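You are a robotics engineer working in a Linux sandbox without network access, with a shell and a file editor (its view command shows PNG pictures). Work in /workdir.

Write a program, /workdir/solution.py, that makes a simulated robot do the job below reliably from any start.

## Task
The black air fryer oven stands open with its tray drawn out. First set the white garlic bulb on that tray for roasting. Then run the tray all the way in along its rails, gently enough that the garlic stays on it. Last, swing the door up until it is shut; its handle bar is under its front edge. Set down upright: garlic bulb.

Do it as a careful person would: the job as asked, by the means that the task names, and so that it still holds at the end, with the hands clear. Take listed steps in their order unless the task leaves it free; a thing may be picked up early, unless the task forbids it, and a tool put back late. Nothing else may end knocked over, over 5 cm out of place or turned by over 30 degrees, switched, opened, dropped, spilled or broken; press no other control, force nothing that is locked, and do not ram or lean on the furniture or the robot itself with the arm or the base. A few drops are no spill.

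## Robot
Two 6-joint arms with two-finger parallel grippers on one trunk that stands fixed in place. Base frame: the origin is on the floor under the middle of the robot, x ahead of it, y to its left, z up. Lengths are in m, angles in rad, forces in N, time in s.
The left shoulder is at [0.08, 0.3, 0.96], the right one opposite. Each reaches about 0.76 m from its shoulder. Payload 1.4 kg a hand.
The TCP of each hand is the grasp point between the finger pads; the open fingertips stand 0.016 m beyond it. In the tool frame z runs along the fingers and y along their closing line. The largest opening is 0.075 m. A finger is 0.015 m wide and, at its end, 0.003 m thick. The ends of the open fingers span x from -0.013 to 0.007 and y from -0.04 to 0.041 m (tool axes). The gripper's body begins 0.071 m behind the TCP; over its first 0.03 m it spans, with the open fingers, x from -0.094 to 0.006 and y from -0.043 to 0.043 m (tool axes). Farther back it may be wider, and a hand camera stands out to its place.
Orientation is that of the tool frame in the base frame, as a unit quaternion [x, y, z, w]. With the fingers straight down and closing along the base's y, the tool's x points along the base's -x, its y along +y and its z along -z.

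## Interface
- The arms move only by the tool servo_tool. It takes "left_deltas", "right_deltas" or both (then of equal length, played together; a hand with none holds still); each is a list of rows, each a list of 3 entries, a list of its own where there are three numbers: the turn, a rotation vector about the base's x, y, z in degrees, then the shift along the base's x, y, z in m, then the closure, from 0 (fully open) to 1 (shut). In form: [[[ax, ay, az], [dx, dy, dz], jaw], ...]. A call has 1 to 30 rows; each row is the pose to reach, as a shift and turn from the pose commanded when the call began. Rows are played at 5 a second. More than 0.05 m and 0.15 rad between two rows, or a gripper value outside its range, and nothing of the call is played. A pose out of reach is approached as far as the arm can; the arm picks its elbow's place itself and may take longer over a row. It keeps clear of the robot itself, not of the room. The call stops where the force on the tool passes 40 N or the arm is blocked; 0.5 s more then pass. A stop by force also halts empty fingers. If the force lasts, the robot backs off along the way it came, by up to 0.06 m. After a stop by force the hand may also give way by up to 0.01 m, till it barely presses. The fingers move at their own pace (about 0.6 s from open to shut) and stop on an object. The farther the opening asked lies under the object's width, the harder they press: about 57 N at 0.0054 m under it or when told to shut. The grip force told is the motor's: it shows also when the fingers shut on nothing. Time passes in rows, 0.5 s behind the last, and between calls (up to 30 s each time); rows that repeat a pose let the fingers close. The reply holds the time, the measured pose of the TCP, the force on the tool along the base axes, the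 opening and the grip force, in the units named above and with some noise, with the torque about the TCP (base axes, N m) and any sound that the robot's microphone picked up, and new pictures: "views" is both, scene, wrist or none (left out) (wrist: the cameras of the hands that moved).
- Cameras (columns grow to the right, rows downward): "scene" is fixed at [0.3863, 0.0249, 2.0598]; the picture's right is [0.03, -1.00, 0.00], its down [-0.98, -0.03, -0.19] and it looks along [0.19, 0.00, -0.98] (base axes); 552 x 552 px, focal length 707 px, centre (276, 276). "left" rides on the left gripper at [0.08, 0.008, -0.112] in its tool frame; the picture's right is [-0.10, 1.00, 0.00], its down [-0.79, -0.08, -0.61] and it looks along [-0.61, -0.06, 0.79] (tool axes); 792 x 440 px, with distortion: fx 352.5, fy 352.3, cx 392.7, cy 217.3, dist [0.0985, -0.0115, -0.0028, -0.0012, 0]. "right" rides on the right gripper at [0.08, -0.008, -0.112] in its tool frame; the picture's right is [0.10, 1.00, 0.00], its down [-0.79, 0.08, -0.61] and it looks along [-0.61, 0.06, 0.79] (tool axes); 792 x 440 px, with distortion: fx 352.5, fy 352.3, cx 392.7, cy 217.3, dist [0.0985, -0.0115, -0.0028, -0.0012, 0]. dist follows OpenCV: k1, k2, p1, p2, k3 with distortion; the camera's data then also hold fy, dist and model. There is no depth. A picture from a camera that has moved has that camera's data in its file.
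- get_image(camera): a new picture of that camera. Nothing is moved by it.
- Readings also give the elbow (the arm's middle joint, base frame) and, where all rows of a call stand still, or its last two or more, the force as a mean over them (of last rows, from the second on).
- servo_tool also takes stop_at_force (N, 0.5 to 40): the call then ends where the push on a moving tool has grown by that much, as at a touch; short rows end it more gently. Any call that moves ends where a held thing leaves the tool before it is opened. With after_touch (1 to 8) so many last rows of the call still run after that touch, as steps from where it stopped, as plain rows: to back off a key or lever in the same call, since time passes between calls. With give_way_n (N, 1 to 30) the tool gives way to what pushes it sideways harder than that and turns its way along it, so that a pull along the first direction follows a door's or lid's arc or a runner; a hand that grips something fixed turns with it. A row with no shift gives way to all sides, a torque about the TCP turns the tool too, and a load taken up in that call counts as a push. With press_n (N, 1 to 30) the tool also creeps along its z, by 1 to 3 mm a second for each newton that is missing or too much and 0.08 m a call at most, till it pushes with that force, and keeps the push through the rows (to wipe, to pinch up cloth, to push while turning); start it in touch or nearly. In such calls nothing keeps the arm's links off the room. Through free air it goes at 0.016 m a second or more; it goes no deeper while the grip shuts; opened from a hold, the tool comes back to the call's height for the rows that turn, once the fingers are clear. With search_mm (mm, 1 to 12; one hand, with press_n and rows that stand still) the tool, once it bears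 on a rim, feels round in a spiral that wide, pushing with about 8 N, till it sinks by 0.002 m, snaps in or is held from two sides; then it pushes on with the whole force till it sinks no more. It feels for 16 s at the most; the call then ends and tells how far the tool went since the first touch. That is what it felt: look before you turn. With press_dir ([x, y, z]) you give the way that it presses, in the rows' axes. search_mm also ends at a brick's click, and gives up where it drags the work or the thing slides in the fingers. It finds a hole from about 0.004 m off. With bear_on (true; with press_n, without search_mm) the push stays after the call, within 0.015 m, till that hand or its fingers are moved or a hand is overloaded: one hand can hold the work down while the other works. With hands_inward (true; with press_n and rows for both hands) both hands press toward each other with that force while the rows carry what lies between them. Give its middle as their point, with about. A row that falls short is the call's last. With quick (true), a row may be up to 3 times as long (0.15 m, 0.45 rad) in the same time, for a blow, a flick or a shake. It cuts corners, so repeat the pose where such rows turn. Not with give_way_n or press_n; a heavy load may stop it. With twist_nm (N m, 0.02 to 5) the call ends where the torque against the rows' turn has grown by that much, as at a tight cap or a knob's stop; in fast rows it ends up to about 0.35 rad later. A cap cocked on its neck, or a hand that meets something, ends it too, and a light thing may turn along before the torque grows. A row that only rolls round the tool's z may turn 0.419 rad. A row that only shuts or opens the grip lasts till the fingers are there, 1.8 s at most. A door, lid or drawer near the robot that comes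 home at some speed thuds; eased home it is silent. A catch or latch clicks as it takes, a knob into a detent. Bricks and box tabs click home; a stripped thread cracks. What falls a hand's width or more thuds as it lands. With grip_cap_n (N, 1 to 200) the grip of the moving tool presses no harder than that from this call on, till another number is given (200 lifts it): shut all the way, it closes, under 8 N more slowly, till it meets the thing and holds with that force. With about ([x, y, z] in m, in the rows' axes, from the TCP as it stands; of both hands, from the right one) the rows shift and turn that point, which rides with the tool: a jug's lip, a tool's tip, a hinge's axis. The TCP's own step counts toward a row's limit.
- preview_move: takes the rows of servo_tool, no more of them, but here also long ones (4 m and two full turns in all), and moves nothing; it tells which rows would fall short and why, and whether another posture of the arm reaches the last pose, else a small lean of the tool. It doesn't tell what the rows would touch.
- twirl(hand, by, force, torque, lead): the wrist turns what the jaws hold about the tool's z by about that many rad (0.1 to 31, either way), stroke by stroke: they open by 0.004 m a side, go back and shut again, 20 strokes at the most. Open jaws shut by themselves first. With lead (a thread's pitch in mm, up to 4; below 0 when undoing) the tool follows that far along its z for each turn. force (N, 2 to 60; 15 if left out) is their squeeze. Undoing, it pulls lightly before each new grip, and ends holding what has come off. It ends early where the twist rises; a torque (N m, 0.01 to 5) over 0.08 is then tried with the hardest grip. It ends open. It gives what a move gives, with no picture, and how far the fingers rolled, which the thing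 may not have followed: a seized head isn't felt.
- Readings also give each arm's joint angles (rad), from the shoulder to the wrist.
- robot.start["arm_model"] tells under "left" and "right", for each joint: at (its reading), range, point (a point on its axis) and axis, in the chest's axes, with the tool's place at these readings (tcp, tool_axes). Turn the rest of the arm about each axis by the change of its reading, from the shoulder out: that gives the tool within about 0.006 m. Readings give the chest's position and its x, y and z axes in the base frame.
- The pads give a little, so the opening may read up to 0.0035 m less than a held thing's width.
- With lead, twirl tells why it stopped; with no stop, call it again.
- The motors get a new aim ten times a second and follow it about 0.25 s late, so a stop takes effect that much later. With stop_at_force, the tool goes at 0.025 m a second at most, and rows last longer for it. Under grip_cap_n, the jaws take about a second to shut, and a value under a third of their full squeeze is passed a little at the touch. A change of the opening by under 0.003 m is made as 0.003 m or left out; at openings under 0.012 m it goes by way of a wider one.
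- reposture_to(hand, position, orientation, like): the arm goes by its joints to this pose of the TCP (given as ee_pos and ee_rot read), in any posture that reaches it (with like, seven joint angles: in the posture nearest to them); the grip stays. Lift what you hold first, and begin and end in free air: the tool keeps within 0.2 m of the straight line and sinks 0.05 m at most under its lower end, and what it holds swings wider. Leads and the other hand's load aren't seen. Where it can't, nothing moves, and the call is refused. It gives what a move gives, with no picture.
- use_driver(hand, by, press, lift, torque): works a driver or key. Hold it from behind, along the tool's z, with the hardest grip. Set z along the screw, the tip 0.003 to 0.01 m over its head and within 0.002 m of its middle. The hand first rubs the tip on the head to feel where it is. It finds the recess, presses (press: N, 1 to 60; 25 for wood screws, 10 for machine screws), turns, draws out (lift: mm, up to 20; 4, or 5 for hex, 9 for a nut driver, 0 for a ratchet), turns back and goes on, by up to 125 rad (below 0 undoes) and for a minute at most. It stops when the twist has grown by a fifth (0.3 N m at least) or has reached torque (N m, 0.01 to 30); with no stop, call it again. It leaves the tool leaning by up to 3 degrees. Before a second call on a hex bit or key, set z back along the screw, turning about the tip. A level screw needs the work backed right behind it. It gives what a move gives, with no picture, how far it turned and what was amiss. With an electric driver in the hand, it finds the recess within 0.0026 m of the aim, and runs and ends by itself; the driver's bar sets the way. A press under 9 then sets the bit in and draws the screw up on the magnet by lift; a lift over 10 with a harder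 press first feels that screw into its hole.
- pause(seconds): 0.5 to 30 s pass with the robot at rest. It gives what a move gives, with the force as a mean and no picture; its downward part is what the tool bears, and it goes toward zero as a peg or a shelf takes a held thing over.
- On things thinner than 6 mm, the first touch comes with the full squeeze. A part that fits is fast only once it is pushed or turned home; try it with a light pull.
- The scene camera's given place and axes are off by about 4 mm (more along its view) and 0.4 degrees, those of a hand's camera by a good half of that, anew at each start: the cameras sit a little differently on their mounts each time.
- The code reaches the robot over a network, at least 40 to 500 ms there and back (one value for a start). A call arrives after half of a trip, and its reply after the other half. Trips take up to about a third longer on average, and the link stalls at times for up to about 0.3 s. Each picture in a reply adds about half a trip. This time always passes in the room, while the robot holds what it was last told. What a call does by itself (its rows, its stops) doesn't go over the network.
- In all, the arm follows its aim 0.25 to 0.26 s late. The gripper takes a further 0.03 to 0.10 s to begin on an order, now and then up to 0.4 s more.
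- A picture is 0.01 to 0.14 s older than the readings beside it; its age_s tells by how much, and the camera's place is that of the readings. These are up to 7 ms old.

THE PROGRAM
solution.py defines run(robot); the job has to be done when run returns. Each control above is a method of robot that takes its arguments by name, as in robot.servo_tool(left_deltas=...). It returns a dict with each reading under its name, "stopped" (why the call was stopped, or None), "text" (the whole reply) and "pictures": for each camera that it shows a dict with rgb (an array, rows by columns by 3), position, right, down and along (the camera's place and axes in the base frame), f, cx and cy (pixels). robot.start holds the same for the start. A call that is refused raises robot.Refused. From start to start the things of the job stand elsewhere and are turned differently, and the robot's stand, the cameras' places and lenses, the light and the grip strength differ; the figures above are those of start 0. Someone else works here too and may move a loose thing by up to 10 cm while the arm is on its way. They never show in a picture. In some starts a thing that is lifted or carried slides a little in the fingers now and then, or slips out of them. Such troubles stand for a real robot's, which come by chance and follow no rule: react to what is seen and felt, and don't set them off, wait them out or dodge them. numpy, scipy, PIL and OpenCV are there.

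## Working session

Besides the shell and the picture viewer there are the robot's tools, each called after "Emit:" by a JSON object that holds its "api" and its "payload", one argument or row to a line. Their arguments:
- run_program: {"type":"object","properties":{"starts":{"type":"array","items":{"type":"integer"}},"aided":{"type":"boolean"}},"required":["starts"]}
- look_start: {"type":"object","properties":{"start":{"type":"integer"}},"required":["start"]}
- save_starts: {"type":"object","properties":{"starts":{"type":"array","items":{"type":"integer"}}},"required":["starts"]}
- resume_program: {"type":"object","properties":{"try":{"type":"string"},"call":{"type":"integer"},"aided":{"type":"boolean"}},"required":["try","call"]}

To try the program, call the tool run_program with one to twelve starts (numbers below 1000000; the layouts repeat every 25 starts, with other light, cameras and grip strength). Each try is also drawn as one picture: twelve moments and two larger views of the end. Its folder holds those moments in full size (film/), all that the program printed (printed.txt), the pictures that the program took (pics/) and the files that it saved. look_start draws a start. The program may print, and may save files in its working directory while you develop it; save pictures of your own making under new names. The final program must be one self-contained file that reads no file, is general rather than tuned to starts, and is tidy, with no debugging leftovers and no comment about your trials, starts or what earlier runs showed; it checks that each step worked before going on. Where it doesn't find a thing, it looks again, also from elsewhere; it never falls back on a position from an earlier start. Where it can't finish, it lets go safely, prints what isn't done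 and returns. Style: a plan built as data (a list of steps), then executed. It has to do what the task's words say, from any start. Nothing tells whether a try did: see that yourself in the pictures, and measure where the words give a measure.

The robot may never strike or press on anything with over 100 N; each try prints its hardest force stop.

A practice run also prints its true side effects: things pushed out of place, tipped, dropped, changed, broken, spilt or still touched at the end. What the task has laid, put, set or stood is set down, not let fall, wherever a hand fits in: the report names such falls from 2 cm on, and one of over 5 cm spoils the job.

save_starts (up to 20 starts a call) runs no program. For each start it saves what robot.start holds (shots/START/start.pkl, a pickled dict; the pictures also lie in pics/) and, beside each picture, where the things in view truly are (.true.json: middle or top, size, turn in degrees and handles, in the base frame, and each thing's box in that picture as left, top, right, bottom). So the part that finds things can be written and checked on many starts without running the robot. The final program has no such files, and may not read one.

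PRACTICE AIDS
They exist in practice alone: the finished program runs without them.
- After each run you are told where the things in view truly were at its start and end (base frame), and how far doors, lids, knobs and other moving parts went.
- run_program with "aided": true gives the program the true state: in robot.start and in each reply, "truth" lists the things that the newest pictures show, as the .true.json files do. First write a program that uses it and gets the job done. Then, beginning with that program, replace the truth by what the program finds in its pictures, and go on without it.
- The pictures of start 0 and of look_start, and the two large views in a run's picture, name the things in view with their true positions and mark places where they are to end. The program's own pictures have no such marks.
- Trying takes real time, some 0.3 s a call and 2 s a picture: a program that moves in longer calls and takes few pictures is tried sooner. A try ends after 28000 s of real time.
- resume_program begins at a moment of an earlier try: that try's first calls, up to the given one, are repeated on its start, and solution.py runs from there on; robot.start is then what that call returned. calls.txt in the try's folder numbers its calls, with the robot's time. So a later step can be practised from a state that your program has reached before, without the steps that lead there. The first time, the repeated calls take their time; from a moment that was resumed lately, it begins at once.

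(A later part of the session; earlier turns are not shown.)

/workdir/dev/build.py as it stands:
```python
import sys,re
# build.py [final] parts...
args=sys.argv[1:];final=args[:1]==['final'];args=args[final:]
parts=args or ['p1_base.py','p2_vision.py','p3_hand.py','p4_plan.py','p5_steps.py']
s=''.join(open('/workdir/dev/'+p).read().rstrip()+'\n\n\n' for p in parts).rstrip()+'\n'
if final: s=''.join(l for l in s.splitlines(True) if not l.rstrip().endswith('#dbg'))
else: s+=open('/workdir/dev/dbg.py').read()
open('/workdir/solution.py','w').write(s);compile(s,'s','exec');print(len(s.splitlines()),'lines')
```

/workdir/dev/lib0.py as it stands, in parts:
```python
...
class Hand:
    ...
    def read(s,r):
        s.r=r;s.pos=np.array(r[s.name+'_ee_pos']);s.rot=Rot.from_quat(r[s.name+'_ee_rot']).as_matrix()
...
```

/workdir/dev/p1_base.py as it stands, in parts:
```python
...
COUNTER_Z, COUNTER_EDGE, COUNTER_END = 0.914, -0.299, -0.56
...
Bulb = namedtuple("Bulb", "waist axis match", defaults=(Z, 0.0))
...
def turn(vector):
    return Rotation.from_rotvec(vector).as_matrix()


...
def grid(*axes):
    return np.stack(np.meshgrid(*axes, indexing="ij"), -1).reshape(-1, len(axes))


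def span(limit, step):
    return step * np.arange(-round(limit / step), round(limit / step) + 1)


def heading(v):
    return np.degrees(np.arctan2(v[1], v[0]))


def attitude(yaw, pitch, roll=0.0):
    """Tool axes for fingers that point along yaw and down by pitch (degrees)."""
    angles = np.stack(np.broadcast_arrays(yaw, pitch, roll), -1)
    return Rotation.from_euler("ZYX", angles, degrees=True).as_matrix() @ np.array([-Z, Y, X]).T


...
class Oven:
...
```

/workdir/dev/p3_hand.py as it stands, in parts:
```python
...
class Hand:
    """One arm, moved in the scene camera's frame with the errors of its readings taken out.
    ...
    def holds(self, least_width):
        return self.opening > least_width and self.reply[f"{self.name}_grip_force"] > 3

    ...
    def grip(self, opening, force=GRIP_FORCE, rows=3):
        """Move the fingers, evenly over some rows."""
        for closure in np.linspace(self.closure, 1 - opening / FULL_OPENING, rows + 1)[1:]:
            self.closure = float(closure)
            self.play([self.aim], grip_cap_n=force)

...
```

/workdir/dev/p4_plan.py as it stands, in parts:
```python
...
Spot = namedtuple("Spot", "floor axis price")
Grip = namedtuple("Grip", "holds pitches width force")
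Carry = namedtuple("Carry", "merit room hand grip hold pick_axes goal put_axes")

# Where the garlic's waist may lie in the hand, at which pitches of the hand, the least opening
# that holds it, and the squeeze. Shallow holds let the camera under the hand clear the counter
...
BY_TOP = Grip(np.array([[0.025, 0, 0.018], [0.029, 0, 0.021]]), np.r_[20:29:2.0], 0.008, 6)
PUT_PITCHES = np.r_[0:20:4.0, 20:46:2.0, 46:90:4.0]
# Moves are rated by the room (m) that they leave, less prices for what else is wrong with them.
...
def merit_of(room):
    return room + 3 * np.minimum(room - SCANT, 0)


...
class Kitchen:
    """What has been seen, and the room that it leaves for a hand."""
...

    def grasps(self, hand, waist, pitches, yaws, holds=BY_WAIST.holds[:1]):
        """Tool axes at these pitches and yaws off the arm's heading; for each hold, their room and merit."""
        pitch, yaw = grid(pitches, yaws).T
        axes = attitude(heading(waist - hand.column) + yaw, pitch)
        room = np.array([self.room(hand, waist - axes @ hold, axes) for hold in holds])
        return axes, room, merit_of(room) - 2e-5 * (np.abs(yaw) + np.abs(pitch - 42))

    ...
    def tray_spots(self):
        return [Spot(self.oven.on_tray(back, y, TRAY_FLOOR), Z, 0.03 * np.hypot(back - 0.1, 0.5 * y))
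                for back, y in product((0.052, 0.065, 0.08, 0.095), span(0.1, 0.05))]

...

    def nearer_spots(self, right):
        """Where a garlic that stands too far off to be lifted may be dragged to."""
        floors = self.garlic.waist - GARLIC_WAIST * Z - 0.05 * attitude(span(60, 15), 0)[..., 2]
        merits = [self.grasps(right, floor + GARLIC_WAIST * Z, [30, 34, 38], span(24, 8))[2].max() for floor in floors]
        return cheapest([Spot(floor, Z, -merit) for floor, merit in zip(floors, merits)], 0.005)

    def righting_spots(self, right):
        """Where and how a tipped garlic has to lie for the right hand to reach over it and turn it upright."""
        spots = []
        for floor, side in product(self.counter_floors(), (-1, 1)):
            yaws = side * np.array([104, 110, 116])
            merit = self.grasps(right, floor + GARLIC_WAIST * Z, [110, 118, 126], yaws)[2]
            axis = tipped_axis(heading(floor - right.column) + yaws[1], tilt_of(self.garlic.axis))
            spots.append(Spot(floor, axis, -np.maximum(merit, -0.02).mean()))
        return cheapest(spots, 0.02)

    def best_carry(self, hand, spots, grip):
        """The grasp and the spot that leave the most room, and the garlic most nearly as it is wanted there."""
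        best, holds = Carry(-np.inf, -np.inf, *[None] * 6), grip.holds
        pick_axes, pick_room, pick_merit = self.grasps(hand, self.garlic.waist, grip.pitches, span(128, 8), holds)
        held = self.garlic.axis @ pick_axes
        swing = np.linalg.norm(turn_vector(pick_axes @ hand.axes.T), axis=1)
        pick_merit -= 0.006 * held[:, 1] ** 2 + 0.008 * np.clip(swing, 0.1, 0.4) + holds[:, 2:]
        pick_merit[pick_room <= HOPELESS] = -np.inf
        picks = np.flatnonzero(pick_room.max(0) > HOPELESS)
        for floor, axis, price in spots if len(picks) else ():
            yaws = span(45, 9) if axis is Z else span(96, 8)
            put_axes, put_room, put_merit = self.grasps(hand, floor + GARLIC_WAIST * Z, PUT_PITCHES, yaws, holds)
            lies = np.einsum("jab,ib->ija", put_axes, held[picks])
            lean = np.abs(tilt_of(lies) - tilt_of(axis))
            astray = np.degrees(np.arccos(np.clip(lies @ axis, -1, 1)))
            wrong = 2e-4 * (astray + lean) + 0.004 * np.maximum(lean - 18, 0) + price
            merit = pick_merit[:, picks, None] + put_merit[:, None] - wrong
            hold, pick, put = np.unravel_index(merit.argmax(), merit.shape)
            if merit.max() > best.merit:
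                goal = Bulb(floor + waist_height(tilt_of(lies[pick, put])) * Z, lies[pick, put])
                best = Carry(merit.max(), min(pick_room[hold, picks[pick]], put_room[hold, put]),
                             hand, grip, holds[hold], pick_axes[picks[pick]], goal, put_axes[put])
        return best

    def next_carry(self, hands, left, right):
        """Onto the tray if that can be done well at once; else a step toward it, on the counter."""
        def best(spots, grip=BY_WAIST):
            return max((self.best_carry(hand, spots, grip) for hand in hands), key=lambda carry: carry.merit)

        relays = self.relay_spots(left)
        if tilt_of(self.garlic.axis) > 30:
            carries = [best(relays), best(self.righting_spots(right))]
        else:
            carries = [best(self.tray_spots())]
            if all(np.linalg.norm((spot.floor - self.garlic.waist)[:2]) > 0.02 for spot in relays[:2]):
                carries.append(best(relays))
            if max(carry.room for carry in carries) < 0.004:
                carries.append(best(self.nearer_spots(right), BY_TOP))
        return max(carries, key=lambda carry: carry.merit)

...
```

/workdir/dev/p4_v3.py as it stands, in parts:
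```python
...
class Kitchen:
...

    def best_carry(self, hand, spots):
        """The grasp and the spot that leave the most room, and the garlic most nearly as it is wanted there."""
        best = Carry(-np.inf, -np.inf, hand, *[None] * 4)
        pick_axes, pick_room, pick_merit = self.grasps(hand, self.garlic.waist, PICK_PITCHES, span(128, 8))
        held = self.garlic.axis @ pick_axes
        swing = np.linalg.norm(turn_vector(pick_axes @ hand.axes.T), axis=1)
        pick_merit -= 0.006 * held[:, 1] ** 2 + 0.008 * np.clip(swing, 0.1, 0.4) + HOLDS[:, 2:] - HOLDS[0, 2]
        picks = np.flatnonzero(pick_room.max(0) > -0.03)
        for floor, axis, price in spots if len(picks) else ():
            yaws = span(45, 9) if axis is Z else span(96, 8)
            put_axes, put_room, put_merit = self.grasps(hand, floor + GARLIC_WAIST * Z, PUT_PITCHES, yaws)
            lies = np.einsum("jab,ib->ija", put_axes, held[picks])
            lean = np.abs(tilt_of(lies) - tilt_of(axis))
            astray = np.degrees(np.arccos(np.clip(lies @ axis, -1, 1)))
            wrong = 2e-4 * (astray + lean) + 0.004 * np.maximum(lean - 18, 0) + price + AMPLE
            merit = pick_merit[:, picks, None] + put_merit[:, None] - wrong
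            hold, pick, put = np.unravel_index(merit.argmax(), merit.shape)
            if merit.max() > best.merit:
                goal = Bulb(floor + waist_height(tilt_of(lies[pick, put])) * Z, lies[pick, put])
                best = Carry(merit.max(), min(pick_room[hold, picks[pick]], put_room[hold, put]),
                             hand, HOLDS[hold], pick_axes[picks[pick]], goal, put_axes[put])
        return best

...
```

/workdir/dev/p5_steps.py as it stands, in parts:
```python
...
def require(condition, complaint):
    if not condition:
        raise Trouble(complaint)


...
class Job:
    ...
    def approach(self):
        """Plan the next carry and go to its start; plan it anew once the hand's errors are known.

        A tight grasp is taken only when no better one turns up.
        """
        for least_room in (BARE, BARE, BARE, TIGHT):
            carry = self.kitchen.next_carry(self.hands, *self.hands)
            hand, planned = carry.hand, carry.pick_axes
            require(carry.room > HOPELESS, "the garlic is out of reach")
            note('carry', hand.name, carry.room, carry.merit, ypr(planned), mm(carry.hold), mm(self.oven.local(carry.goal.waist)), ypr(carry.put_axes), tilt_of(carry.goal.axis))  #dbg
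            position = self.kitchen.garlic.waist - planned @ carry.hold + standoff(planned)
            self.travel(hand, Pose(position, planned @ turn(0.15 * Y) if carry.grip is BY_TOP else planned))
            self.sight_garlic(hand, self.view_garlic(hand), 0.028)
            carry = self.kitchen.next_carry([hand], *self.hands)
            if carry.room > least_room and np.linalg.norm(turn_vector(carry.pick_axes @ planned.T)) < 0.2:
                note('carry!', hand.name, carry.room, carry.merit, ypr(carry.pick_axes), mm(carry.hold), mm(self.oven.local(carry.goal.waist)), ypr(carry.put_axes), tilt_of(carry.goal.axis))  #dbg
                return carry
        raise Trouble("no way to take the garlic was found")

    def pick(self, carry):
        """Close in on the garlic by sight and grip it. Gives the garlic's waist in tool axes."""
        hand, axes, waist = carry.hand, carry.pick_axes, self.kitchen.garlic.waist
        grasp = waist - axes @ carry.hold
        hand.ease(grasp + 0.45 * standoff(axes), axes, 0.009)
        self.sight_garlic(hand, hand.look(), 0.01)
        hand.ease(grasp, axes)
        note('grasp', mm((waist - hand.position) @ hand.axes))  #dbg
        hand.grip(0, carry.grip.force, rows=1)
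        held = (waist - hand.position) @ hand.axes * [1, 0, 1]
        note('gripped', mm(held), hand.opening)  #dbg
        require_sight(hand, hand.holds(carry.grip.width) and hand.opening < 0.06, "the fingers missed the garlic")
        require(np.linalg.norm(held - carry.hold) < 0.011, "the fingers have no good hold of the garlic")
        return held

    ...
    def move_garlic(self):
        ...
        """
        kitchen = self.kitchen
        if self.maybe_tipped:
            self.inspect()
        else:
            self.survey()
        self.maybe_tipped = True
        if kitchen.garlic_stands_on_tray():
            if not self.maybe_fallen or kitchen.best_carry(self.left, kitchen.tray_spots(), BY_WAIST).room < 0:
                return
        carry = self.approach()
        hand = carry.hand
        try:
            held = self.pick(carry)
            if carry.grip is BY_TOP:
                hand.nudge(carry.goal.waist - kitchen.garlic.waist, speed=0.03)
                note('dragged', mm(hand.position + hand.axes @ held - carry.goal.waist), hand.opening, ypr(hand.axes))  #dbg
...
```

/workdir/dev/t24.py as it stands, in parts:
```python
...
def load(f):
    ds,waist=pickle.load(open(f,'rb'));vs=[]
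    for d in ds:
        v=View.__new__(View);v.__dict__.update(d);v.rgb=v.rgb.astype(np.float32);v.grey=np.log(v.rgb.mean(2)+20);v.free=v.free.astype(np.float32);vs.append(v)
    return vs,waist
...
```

```bash
cd /workdir/dev; cp p4_plan.py p4_v5.py; cp p5_steps.py p5_v8.py; python3 - <<'E'
def sub(f,a,b):
    s=open(f).read();assert s.count(a)==1,(f,a);open(f,'w').write(s.replace(a,b))
f='p4_plan.py'
sub(f,'''Grip = namedtuple("Grip", "holds pitches width force")
''','''Grip = namedtuple("Grip", "pitches width force")
''')
s=open(f).read()
a=s.index("# Where the garlic's waist may lie");b=s.index("PUT_PITCHES =")
s=s[:a]+'''# The ways to grip the garlic: at which pitches of the hand, the least opening that holds it,
# and the squeeze. Its tapering top gives hold enough only for dragging.
BY_WAIST = Grip(np.r_[24:46:2.0, 46:134:4.0], 0.036, 20)
BY_TOP = Grip(np.r_[12:29:1.0], 0.003, 6)
# Where its waist may lie in the hand. Shallow holds let the camera under the hand
# clear the counter with a flatter hand, which reaches farther.
HOLDS = np.array([[-0.002, 0, 0.005], [0.003, 0, 0.008], [0.006, 0, 0.011]])
'''+s[b:]
a=s.index("    def nearer_spots");b=s.index("    def righting_spots")
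s=s[:a]+s[b:]
open(f,'w').write(s)
sub(f,'holds=BY_WAIST.holds[:1]','holds=HOLDS[:1]')
sub(f,'''    def best_carry(self, hand, spots, grip):''','''    def best_carry(self, hand, spots):''')
sub(f,'''        best, holds = Carry(-np.inf, -np.inf, *[None] * 6), grip.holds
        pick_axes, pick_room, pick_merit = self.grasps(hand, self.garlic.waist, grip.pitches, span(128, 8), holds)
''','''        best = Carry(-np.inf, -np.inf, *[None] * 6)
        pick_axes, pick_room, pick_merit = self.grasps(hand, self.garlic.waist, BY_WAIST.pitches, span(128, 8), HOLDS)
''')
sub(f,'+ holds[:, 2:]','+ HOLDS[:, 2:]')
sub(f,'PUT_PITCHES, yaws, holds)','PUT_PITCHES, yaws, HOLDS)')
sub(f,'hand, grip, holds[hold], pick','hand, BY_WAIST, HOLDS[hold], pick')
sub(f,'''    def next_carry(self, hands, left, right):
        """Onto the tray if that can be done well at once; else a step toward it, on the counter."""
        def best(spots, grip=BY_WAIST):
            return max((self.best_carry(hand, spots, grip) for hand in hands), key=lambda carry: carry.merit)
''','''    def best_drag(self, hand):
        """How to pinch the stem of a garlic that stands too far off to be lifted, and where to drag it.

        Rolling the hand swings its camera up from the counter, so that it can lie flatter still.
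        """
        waist = self.garlic.waist
        outward = heading(waist - hand.column)
        rise, yaw, pitch, roll = grid([0.027, 0.031], span(24, 8), BY_TOP.pitches, ROLLS).T
        axes = attitude(outward + yaw, pitch, roll)
        positions = waist + np.outer(rise + 1e-4 * np.abs(roll), Z) - 0.009 * axes[..., 2]
        room = self.room(hand, positions, axes)
        merit = merit_of(room) - 0.012 - 0.5 * (rise - 0.027) - 2e-5 * np.abs(yaw) - 1e-5 * roll ** 2
        best = merit.argmax()
        goal = max(waist - 0.05 * attitude(outward + span(45, 15), 0)[..., 2],
                   key=lambda goal: self.grasps(hand, goal, [30, 34, 38], span(24, 8))[2].max())
        return Carry(merit[best], room[best], hand, BY_TOP, (waist - positions[best]) @ axes[best], axes[best],
                     Bulb(goal), axes[best])

    def next_carry(self, hands, left, right):
        """Onto the tray if that can be done well at once; else a step toward it."""
        def best(spots):
            return max((self.best_carry(hand, spots) for hand in hands), key=lambda carry: carry.merit)
''')
sub(f,'''                carries.append(best(self.nearer_spots(right), BY_TOP))
''','''                carries += map(self.best_drag, hands)
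''')
sub(f,'PUT_PITCHES =','ROLLS = span(36, 12)\nPUT_PITCHES =')
f='p5_steps.py'
sub(f,'kitchen.tray_spots(), BY_WAIST).room','kitchen.tray_spots()).room')
sub(f,'planned @ turn(0.15 * Y)','planned @ turn(0.18 * Y)')
sub(f,'''        require(np.linalg.norm(held - carry.hold) < 0.011,''','''        require(np.linalg.norm((held - carry.hold)[::2]) < 0.011,''')
E
cat > t33.py <<'E'
import pickle,sys,time
def note(*a): pass
exec(''.join(open('/workdir/dev/'+p).read()+'\n' for p in ['p1_base.py','p2_vision.py','p3_hand.py',sys.argv[1]]))
def ypr(R): return Rotation.from_matrix(R @ np.array([-Z, Y, X])).as_euler("ZYX", degrees=True).round().astype(int).tolist()
class R: start=pickle.load(open('../runs/033_start70/log.pkl','rb'))[0][2]
l,r=Hand(R,'left'),Hand(R,'right')
k=Kitchen(Oven(np.array([0.773,.17,COUNTER_Z])),None,[np.array([0.625,-0.349,0.932])])
for x in (0.75,0.76,0.77,0.78,0.79,0.80,0.81,0.82):
    row=[]
    for y in (-0.26,-0.15):
        k.garlic=Bulb(np.array([x,y,0.935]));t=time.time();c=k.next_carry([l,r],l,r)
        row.append(f"{c.room*1000:4.0f} {c.merit*1000:4.0f} {'T' if c.grip is BY_TOP else ' '} {c.hand and ypr(c.pick_axes)} {c.hand and (c.hold*1000).round()} {c.hand and ((c.goal.waist-k.garlic.waist)*1000).round()}".ljust(75))
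    print(x,'|'.join(row),round(time.time()-t,1))
E
python3 t33.py p4_v5.py; python3 t33.py p4_plan.py; python3 build.py
```

```text
0.75    5   -6   [3, 32, 0] [ 6.  0. 11.] [-186.  160.    0.]                   |   6   -7 T [12, 26, 0] [25.  0. 18.] [-50.   0.   0.]                      0.8
0.76    9   -4 T [3, 26, 0] [25.  0. 18.] [-43.  25.   0.]                      |   5  -15 T [12, 24, 0] [29.  0. 21.] [-48. -13.   0.]                      0.8
0.77    8   -9 T [3, 24, 0] [29.  0. 21.] [-50.   0.   0.]                      |   4  -21 T [12, 22, 0] [29.  0. 21.] [-48. -13.   1.]                      0.8
0.78    4  -20 T [3, 22, 0] [29.  0. 21.] [-50.   0.   1.]                      |  -1  -41 T [12, 20, 0] [29.  0. 21.] [-48.  13.   1.]                      0.8
0.79    0  -35 T [3, 22, 0] [29.  0. 21.] [-43.  25.   1.]                      |  -4  -54 T [12, 20, 0] [29.  0. 21.] [-48. -13.   1.]                      0.3
0.8   -1  -42 T [3, 20, 0] [29.  0. 21.] [-50.   0.   1.]                      | -11  -84 T [11, 20, 0] [29.  0. 21.] [-48. -13.   1.]                      0.3
0.81   -8  -71 T [3, 20, 0] [25.  0. 18.] [-50.   0.   1.]                      |-inf -inf   None None None                                                  0.2
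0.82  -15 -101 T [3, 20, 0] [29.  0. 21.] [-50.   0.   1.]                      |-inf -inf   None None None                                                  0.2
0.75    5   -6   [3, 32, 0] [ 6.  0. 11.] [-186.  160.    0.]                   |   8   -4 T [12, 26, 0] [24. -0. 21.] [-50.   2.   0.]                      0.8
0.76   10   -2 T [3, 26, 0] [24.  0. 21.] [-45.  22.   0.]                      |   6   -8 T [12, 23, 0] [29. -0. 21.] [-49. -10.   0.]                      0.8
0.77    7   -5 T [3, 25, 0] [24.  0. 20.] [-50.  -3.   0.]                      |   5  -16 T [4, 22, 24] [ 28. -13.  22.] [-49. -10.   0.]                   0.8
0.78    7  -13 T [3, 22, 24] [ 28. -13.  22.] [-50.  -3.   0.]                  |   6  -19 T [4, 20, 36] [ 23. -17.  19.] [-47.  16.   0.]                   0.7
0.79    7  -18 T [-5, 21, 36] [ 23. -17.  20.] [-45.  23.   0.]                 |   3  -33 T [20, 18, -36] [27. 19. 20.] [-49. -10.   0.]                    0.3
0.8    5  -25 T [-5, 18, 36] [ 27. -19.  20.] [-49.  10.   0.]                 |   0  -45 T [3, 16, 36] [ 27. -20.  19.] [-49. -10.   0.]                   0.3
0.81    1  -41 T [-5, 17, 36] [ 27. -19.  19.] [-50.  -3.   0.]                 |  -5  -64 T [3, 14, 36] [ 27. -20.  17.] [-47.  16.   0.]                   0.3
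0.82   -2  -54 T [-5, 15, 36] [ 27. -20.  18.] [-45.  23.   0.]                 |  -8  -78 T [3, 13, 36] [ 27. -20.  17.] [-49. -10.   0.]                   0.3
1444 lines
```

Emit:
{"api": "resume_program", "payload": {
  "try": "038_start93",
  "call": 10,
  "aided": true
}}

```text
start 93: the program ran to its end; ended at 718 s after 273 calls; force stops 0; side effects: none; picture: runs/040_start93/film.png
truly, at the start (base frame, m): garlic bulb middle [0.705, -0.26, 0.943], turned -83.0 degrees; air fryer oven tray top [0.745, 0.17, 0.993], turned -90.0 degrees; air fryer oven tray middle [0.745, 0.17, 0.993], slid to 0.17 (shut 0.0, open 0.17); air fryer oven door middle [0.642, 0.17, 0.948], turned to 81.8 degrees (shut 0.0, open 88.0); hulled strawberry middle [0.625, -0.349, 0.932], turned -180.0 degrees; fruit tartlet middle [0.53, 0.4, 0.933]; snack tray middle [0.585, 0.43, 0.925], turned -176.0 degrees; fruit tartlet middle [0.55, 0.5, 0.933]; fruit tartlet middle [0.6, 0.43, 0.933]; fruit tartlet middle [0.63, 0.351, 0.932]; fruit tartlet middle [0.63, 0.51, 0.933]; can drawer middle [0.744, -0.11, 0.746], slid to 0.0 (shut 0.0, open 0.432)
truly, at the end (base frame, m): garlic bulb middle [0.826, -0.219, 0.943], turned -103.0 degrees; air fryer oven tray top [0.745, 0.17, 0.993], turned -90.0 degrees; air fryer oven tray middle [0.745, 0.17, 0.993], slid to 0.17 (shut 0.0, open 0.17); air fryer oven door middle [0.642, 0.17, 0.948], turned to 81.8 degrees (shut 0.0, open 88.0); fruit tartlet middle [0.53, 0.4, 0.933]; hulled strawberry middle [0.625, -0.349, 0.932], turned -180.0 degrees; snack tray middle [0.585, 0.43, 0.925], turned -176.0 degrees; fruit tartlet middle [0.63, 0.351, 0.932]; fruit tartlet middle [0.6, 0.43, 0.933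]; fruit tartlet middle [0.55, 0.5, 0.933]; fruit tartlet middle [0.63, 0.51, 0.933]
truly, parts that move: air fryer oven tray slides from 0 (shut) to 170 (open) mm: 170 at the start, 170 to 170 on the way, 170 at the end; air fryer oven door turns from 0 (shut) to 88 (open) degrees: 81.8 at the start, 81.8 to 81.8 on the way, 81.8 at the end; can drawer slides from 0 (shut) to 432 (open) mm: 0 at the start, 0 to 0 on the way, 0 at the end
Trying to set the garlic upright on the tray: the fingers missed the garlic.
Trying to set the garlic upright on the tray: the garlic is out of reach.
Trying to set the garlic upright on the tray: the fingers missed the garlic.
Trying to set the garlic upright on the tray: no way to take the garlic was found.
Trying to set the garlic upright on the tray: the fingers missed the garlic.
Trying to set the garlic upright on the tray: the garlic is out of reach.
Trying to set the garlic upright on the tray: the garlic is out of reach.
Trying to set the garlic upright on the tray: the garlic is out of reach.
Trying to set the garlic upright on the tray: the garlic is out of reach.
Trying to set the garlic upright on the tray: the garlic is out of reach.
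Trying to set the garlic upright on the tray: the garlic is out of reach.
Trying to set the garlic upright on the tray: the garlic is out of reach.
Trying to set the garlic upright on the tray: the garlic is out of reach.
Trying to set the garlic upright on the tray: the garlic is out of reach.
Trying to set the garlic upright on the tray: the garlic is out of reach.
Trying to set the garlic upright on the tray: the garlic is out of reach.
Trying to set the garlic upright on the tray: the garlic is out of reach.
Trying to set the garlic upright on the tray: the garlic is out of reach.
Trying to set the garlic upright on the tray: the garlic is out of reach.
Trying to set the garlic upright on the tray: the garlic is out of reach.
Trying to set the garlic upright on the tray: the garlic is out of reach.
Trying to set the garlic upright on the tray: the garlic is out of reach.
Trying to set the garlic upright on the tray: the garlic is out of reach.
Trying to set the garlic upright on the tray: the garlic is out of reach.
Not done: set the garlic upright on the tray; run the tray all the way in; swing the door shut
```

```bash
cd /workdir/dev; grep -E 'survey|carry!|grasp|gripped|dragged|TROUBLE|inspect' ../runs/040_start93/notes.txt | sed -E 's/\(array.*\)\) //' | head -24 | cut -c1-150
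```

```text
[2] survey [ 806.6 -272.7  935. ] 0.665 [([0.804, -0.261, 0.943], 0)]
[5] carry! right -0.002 -0.054 [-5.9 15.  36. ] [ 27.  -19.6  18. ] [  -5.7 -407.9   21. ] [-5.9 15.  36. ] 0.0
[11] grasp [ 27.5 -20.6  17.2]
[12] gripped [29.9 -0.  14.7] 0.0
[16] TROUBLE the fingers missed the garlic
[18] survey [ 823.7 -233.4  935. ] 0.713 [([0.821, -0.222, 0.943], 0)]
[24] inspect right [-11, 13] 0.0 0.0 0.567 [([0.821, -0.222, 0.943], 0)]
[27] TROUBLE the garlic is out of reach
[29] survey [ 823.8 -233.3  935. ] 0.711 [([0.821, -0.222, 0.943], 0)]
[35] inspect right [-11, 13] 0.0 0.0 0.568 [([0.821, -0.222, 0.943], 0)]
[48] carry! right -0.007 -0.073 [-3. 13. 36.] [ 27.3 -19.8  16.8] [   6.1 -383.1   21. ] [-3. 13. 36.] 0.0
[53] grasp [ 44.5 -31.   65.2]
[54] gripped [39.2 -0.  64.3] 0.0
[58] TROUBLE the fingers missed the garlic
[60] survey [ 823.8 -233.3  935. ] 0.711 [([0.821, -0.222, 0.943], 0)]
[67] inspect right [-11, 13] 0.0 0.0 0.578 [([0.821, -0.222, 0.943], 0)]
[80] TROUBLE no way to take the garlic was found
[82] survey [ 824.  -233.1  935. ] 0.711 [([0.821, -0.222, 0.943], 0)]
[89] inspect right [-11, 13] 0.0 0.0 0.58 [([0.821, -0.222, 0.943], 0)]
[101] carry! right -0.007 -0.073 [-3. 13. 36.] [ 27.3 -19.8  16.8] [   6.3 -383.    21. ] [-3. 13. 36.] 0.0
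[110] grasp [ 25.5 -17.4  35.1]
[111] gripped [26.5 -0.  34.7] 0.0
[115] TROUBLE the fingers missed the garlic
[117] survey [ 827.4 -230.1  935. ] 0.695 [([0.826, -0.219, 0.943], 0)]
```

```bash
cd /workdir/dev; ls -la; md5sum final_v1.py ../solution.py; wc -l final_v1.py; ls /workdir
```

```text
total 484260
drwxr-xr-x 2 agent agent      4096 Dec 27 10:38 .
drwxr-xr-x 7 agent agent      4096 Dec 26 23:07 ..
-rw-r--r-- 1 agent agent      2080 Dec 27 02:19 a1.py
-rw-r--r-- 1 agent agent       874 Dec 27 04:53 a10.py
-rw-r--r-- 1 agent agent       679 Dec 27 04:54 a11.py
-rw-r--r-- 1 agent agent       471 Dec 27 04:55 a12.py
-rw-r--r-- 1 agent agent      2010 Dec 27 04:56 a13.py
-rw-r--r-- 1 agent agent      1826 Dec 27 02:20 a2.py
-rw-r--r-- 1 agent agent      2107 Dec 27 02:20 a3.py
-rw-r--r-- 1 agent agent       848 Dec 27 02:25 a4.py
-rw-r--r-- 1 agent agent      1371 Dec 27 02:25 a5.py
-rw-r--r-- 1 agent agent       871 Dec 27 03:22 a6.py
-rw-r--r-- 1 agent agent      2080 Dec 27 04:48 a7.py
-rw-r--r-- 1 agent agent       548 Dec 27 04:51 a8.py
-rw-r--r-- 1 agent agent      1980 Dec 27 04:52 a9.py
-rw-r--r-- 1 agent agent       506 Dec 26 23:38 build.py
-rw-r--r-- 1 agent agent       384 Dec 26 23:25 c1.py
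-rw-r--r-- 1 agent agent      1780 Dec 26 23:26 c2.py
-rw-r--r-- 1 agent agent       361 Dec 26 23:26 c3.py
-rw-r--r-- 1 agent agent       573 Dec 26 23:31 c4.py
-rw-r--r-- 1 agent agent       856 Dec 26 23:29 c5.py
-rw-r--r-- 1 agent agent       461 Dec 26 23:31 c6.py
-rw-r--r-- 1 agent agent      1612 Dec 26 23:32 c7.py
-rw-r--r-- 1 agent agent       652 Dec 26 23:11 crop.py
-rw-r--r-- 1 agent agent      3007 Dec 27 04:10 dbg.py
-rw-r--r-- 1 agent agent       724 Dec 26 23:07 e1.py
-rw-r--r-- 1 agent agent      1266 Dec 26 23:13 e2.py
-rw-r--r-- 1 agent agent      3874 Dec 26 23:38 e3.py
-rw-r--r-- 1 agent agent      4353 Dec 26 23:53 e4.py
-rw-r--r-- 1 agent agent      1120 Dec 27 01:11 e5.py
-rw-r--r-- 1 agent agent       289 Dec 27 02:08 e6.py
-rw-r--r-- 1 agent agent      1034 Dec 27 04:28 e7.py
-rw-r--r-- 1 agent agent      2830 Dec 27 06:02 e8.py
-rw-r--r-- 1 agent agent       778 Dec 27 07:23 e9.py
-rw-r--r-- 1 agent agent       860 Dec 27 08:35 e9a.py
-rw-r--r-- 1 agent agent    583600 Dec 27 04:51 errs.pkl
-rw-r--r-- 1 agent agent     65344 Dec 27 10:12 final_v1.py
-rw-r--r-- 1 agent agent      3522 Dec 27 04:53 fits.pkl
-rw-r--r-- 1 agent agent      1601 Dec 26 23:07 kin.py
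-rw-r--r-- 1 agent agent       492 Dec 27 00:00 lay.py
-rw-r--r-- 1 agent agent       471 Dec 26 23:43 lg.py
-rw-r--r-- 1 agent agent       880 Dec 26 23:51 lg2.py
-rw-r--r-- 1 agent agent       820 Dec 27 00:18 lg3.py
-rw-r--r-- 1 agent agent      1747 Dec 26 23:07 lib0.py
-rw-r--r-- 1 agent agent       626 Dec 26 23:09 mont.py
-rw-r--r-- 1 agent agent       843 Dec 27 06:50 mv.py
-rw-r--r-- 1 agent agent      5723 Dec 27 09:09 p1_base.py
-rw-r--r-- 1 agent agent      5664 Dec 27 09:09 p1_v1.py
-rw-r--r-- 1 agent agent     16140 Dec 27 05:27 p2_v1.py
-rw-r--r-- 1 agent agent     17192 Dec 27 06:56 p2_v2.py
-rw-r--r-- 1 agent agent     17560 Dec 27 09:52 p2_vision.py
-rw-r--r-- 1 agent agent     13210 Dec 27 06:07 p3_hand.py
-rw-r--r-- 1 agent agent      9528 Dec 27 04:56 p3_v3.py
-rw-r--r-- 1 agent agent     12210 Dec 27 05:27 p3_v4.py
-rw-r--r-- 1 agent agent     12806 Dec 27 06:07 p3_v5.py
-rw-r--r-- 1 agent agent     12042 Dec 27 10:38 p4_plan.py
-rw-r--r-- 1 agent agent     10070 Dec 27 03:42 p4_v3.py
-rw-r--r-- 1 agent agent     11100 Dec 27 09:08 p4_v4.py
-rw-r--r-- 1 agent agent     11502 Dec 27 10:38 p4_v5.py
-rw-r--r-- 1 agent agent     13470 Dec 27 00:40 p5_old.py
-rw-r--r-- 1 agent agent     20525 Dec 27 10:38 p5_steps.py
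-rw-r--r-- 1 agent agent     15821 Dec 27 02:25 p5_v2.py
-rw-r--r-- 1 agent agent     18601 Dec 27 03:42 p5_v3.py
-rw-r--r-- 1 agent agent     19042 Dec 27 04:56 p5_v4.py
-rw-r--r-- 1 agent agent     19300 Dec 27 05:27 p5_v5.py
-rw-r--r-- 1 agent agent     19345 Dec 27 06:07 p5_v6.py
-rw-r--r-- 1 agent agent     19913 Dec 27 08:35 p5_v7.py
-rw-r--r-- 1 agent agent     20528 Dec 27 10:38 p5_v8.py
-rw-r--r-- 1 agent agent     14431 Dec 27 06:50 pn.pkl
-rw-r--r-- 1 agent agent     14455 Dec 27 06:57 scene_eval.pkl
-rw-r--r-- 1 agent agent       286 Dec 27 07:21 sm.sh
-rw-r--r-- 1 agent agent       716 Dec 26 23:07 t1.py
-rw-r--r-- 1 agent agent       563 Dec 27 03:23 t10.py
-rw-r--r-- 1 agent agent       943 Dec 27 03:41 t11.py
-rw-r--r-- 1 agent agent       253 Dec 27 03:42 t12.py
-rw-r--r-- 1 agent agent       212 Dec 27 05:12 t13.py
-rw-r--r-- 1 agent agent       827 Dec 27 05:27 t14.py
-rw-r--r-- 1 agent agent       226 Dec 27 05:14 t15.py
-rw-r--r-- 1 agent agent       623 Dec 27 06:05 t16.py
-rw-r--r-- 1 agent agent       543 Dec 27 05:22 t17.py
-rw-r--r-- 1 agent agent       934 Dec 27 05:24 t18.py
-rw-r--r-- 1 agent agent       558 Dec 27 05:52 t19.py
-rw-r--r-- 1 agent agent      1321 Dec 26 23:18 t2.py
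-rw-r--r-- 1 agent agent       985 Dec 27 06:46 t20.py
-rw-r--r-- 1 agent agent      1048 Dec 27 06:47 t21.py
-rw-r--r-- 1 agent agent      1328 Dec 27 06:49 t22.py
-rw-r--r-- 1 agent agent      1200 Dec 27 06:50 t23.py
-rw-r--r-- 1 agent agent      1099 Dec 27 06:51 t24.py
-rw-r--r-- 1 agent agent      1852 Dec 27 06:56 t25.py
-rw-r--r-- 1 agent agent       973 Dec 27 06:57 t26.py
-rw-r--r-- 1 agent agent       790 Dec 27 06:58 t27.py
-rw-r--r-- 1 agent agent       696 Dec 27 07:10 t28.py
-rw-r--r-- 1 agent agent       633 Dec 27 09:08 t29.py
-rw-r--r-- 1 agent agent      2271 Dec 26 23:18 t3.py
-rw-r--r-- 1 agent agent       867 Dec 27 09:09 t30.py
-rw-r--r-- 1 agent agent       755 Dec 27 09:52 t31.py
-rw-r--r-- 1 agent agent      1141 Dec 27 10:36 t32.py
-rw-r--r-- 1 agent agent       935 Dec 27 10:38 t33.py
-rw-r--r-- 1 agent agent       740 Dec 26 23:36 t4.py
-rw-r--r-- 1 agent agent      1400 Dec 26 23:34 t5.py
-rw-r--r-- 1 agent agent      1712 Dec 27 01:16 t6.py
-rw-r--r-- 1 agent agent       535 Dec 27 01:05 t7.py
-rw-r--r-- 1 agent agent       360 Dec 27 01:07 t8.py
-rw-r--r-- 1 agent agent       586 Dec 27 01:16 t9.py
-rw-r--r-- 1 agent agent      1774 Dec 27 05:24 tv.py
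-rw-r--r-- 1 agent agent      2009 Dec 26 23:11 vis0.py
-rw-r--r-- 1 agent agent 405227225 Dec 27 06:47 wrist.pkl
-rw-r--r-- 1 agent agent  89265335 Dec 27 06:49 wrist2.pkl
941c2fc8e114b20b4b140a920bcd4ec0  final_v1.py
ed1fa739fbc2861706e4b82b5838f2ac  ../solution.py
1347 final_v1.py
dev
pics
runs
shots
solution.py
start0
```

```bash
cd /workdir/dev; diff p4_v5.py p4_plan.py; diff p5_v8.py p5_steps.py
```

```text
4c4
< Grip = namedtuple("Grip", "holds pitches width force")
---
> Grip = namedtuple("Grip", "pitches width force")
7,12c7,14
< # Where the garlic's waist may lie in the hand, at which pitches of the hand, the least opening
< # that holds it, and the squeeze. Shallow holds let the camera under the hand clear the counter
< # with a flatter hand, which reaches farther. The tapering top gives hold enough only for dragging.
< BY_WAIST = Grip(np.array([[-0.002, 0, 0.005], [0.003, 0, 0.008], [0.006, 0, 0.011]]),
<                 np.r_[24:46:2.0, 46:134:4.0], 0.036, 20)
< BY_TOP = Grip(np.array([[0.025, 0, 0.018], [0.029, 0, 0.021]]), np.r_[20:29:2.0], 0.008, 6)
---
> # The ways to grip the garlic: at which pitches of the hand, the least opening that holds it,
> # and the squeeze. Its tapering top gives hold enough only for dragging.
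> BY_WAIST = Grip(np.r_[24:46:2.0, 46:134:4.0], 0.036, 20)
> BY_TOP = Grip(np.r_[12:29:1.0], 0.003, 6)
> # Where its waist may lie in the hand. Shallow holds let the camera under the hand
> # clear the counter with a flatter hand, which reaches farther.
> HOLDS = np.array([[-0.002, 0, 0.005], [0.003, 0, 0.008], [0.006, 0, 0.011]])
> ROLLS = span(36, 12)
78c80
<     def grasps(self, hand, waist, pitches, yaws, holds=BY_WAIST.holds[:1]):
---
>     def grasps(self, hand, waist, pitches, yaws, holds=HOLDS[:1]):
109,114d110
<     def nearer_spots(self, right):
<         """Where a garlic that stands too far off to be lifted may be dragged to."""
<         floors = self.garlic.waist - GARLIC_WAIST * Z - 0.05 * attitude(span(60, 15), 0)[..., 2]
<         merits = [self.grasps(right, floor + GARLIC_WAIST * Z, [30, 34, 38], span(24, 8))[2].max() for floor in floors]
<         return cheapest([Spot(floor, Z, -merit) for floor, merit in zip(floors, merits)], 0.005)
< 
125c121
<     def best_carry(self, hand, spots, grip):
---
>     def best_carry(self, hand, spots):
127,128c123,124
<         best, holds = Carry(-np.inf, -np.inf, *[None] * 6), grip.holds
<         pick_axes, pick_room, pick_merit = self.grasps(hand, self.garlic.waist, grip.pitches, span(128, 8), holds)
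---
>         best = Carry(-np.inf, -np.inf, *[None] * 6)
>         pick_axes, pick_room, pick_merit = self.grasps(hand, self.garlic.waist, BY_WAIST.pitches, span(128, 8), HOLDS)
131c127
<         pick_merit -= 0.006 * held[:, 1] ** 2 + 0.008 * np.clip(swing, 0.1, 0.4) + holds[:, 2:]
---
>         pick_merit -= 0.006 * held[:, 1] ** 2 + 0.008 * np.clip(swing, 0.1, 0.4) + HOLDS[:, 2:]
136c132
<             put_axes, put_room, put_merit = self.grasps(hand, floor + GARLIC_WAIST * Z, PUT_PITCHES, yaws, holds)
---
>             put_axes, put_room, put_merit = self.grasps(hand, floor + GARLIC_WAIST * Z, PUT_PITCHES, yaws, HOLDS)
146c142
<                              hand, grip, holds[hold], pick_axes[picks[pick]], goal, put_axes[put])
---
>                              hand, BY_WAIST, HOLDS[hold], pick_axes[picks[pick]], goal, put_axes[put])
148a145,162
>     def best_drag(self, hand):
>         """How to pinch the stem of a garlic that stands too far off to be lifted, and where to drag it.
> 
>         Rolling the hand swings its camera up from the counter, so that it can lie flatter still.
>         """
>         waist = self.garlic.waist
>         outward = heading(waist - hand.column)
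>         rise, yaw, pitch, roll = grid([0.027, 0.031], span(24, 8), BY_TOP.pitches, ROLLS).T
>         axes = attitude(outward + yaw, pitch, roll)
>         positions = waist + np.outer(rise + 1e-4 * np.abs(roll), Z) - 0.009 * axes[..., 2]
>         room = self.room(hand, positions, axes)
>         merit = merit_of(room) - 0.012 - 0.5 * (rise - 0.027) - 2e-5 * np.abs(yaw) - 1e-5 * roll ** 2
>         best = merit.argmax()
>         goal = max(waist - 0.05 * attitude(outward + span(45, 15), 0)[..., 2],
>                    key=lambda goal: self.grasps(hand, goal, [30, 34, 38], span(24, 8))[2].max())
>         return Carry(merit[best], room[best], hand, BY_TOP, (waist - positions[best]) @ axes[best], axes[best],
>                      Bulb(goal), axes[best])
> 
150,152c164,166
<         """Onto the tray if that can be done well at once; else a step toward it, on the counter."""
<         def best(spots, grip=BY_WAIST):
<             return max((self.best_carry(hand, spots, grip) for hand in hands), key=lambda carry: carry.merit)
---
>         """Onto the tray if that can be done well at once; else a step toward it."""
>         def best(spots):
>             return max((self.best_carry(hand, spots) for hand in hands), key=lambda carry: carry.merit)
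162c176
<                 carries.append(best(self.nearer_spots(right), BY_TOP))
---
>                 carries += map(self.best_drag, hands)
147c147
<             self.travel(hand, Pose(position, planned @ turn(0.15 * Y) if carry.grip is BY_TOP else planned))
---
>             self.travel(hand, Pose(position, planned @ turn(0.18 * Y) if carry.grip is BY_TOP else planned))
167c167
<         require(np.linalg.norm(held - carry.hold) < 0.011, "the fingers have no good hold of the garlic")
---
>         require(np.linalg.norm((held - carry.hold)[::2]) < 0.011, "the fingers have no good hold of the garlic")
211c211
<             if not self.maybe_fallen or kitchen.best_carry(self.left, kitchen.tray_spots(), BY_WAIST).room < 0:
---
>             if not self.maybe_fallen or kitchen.best_carry(self.left, kitchen.tray_spots()).room < 0:
```

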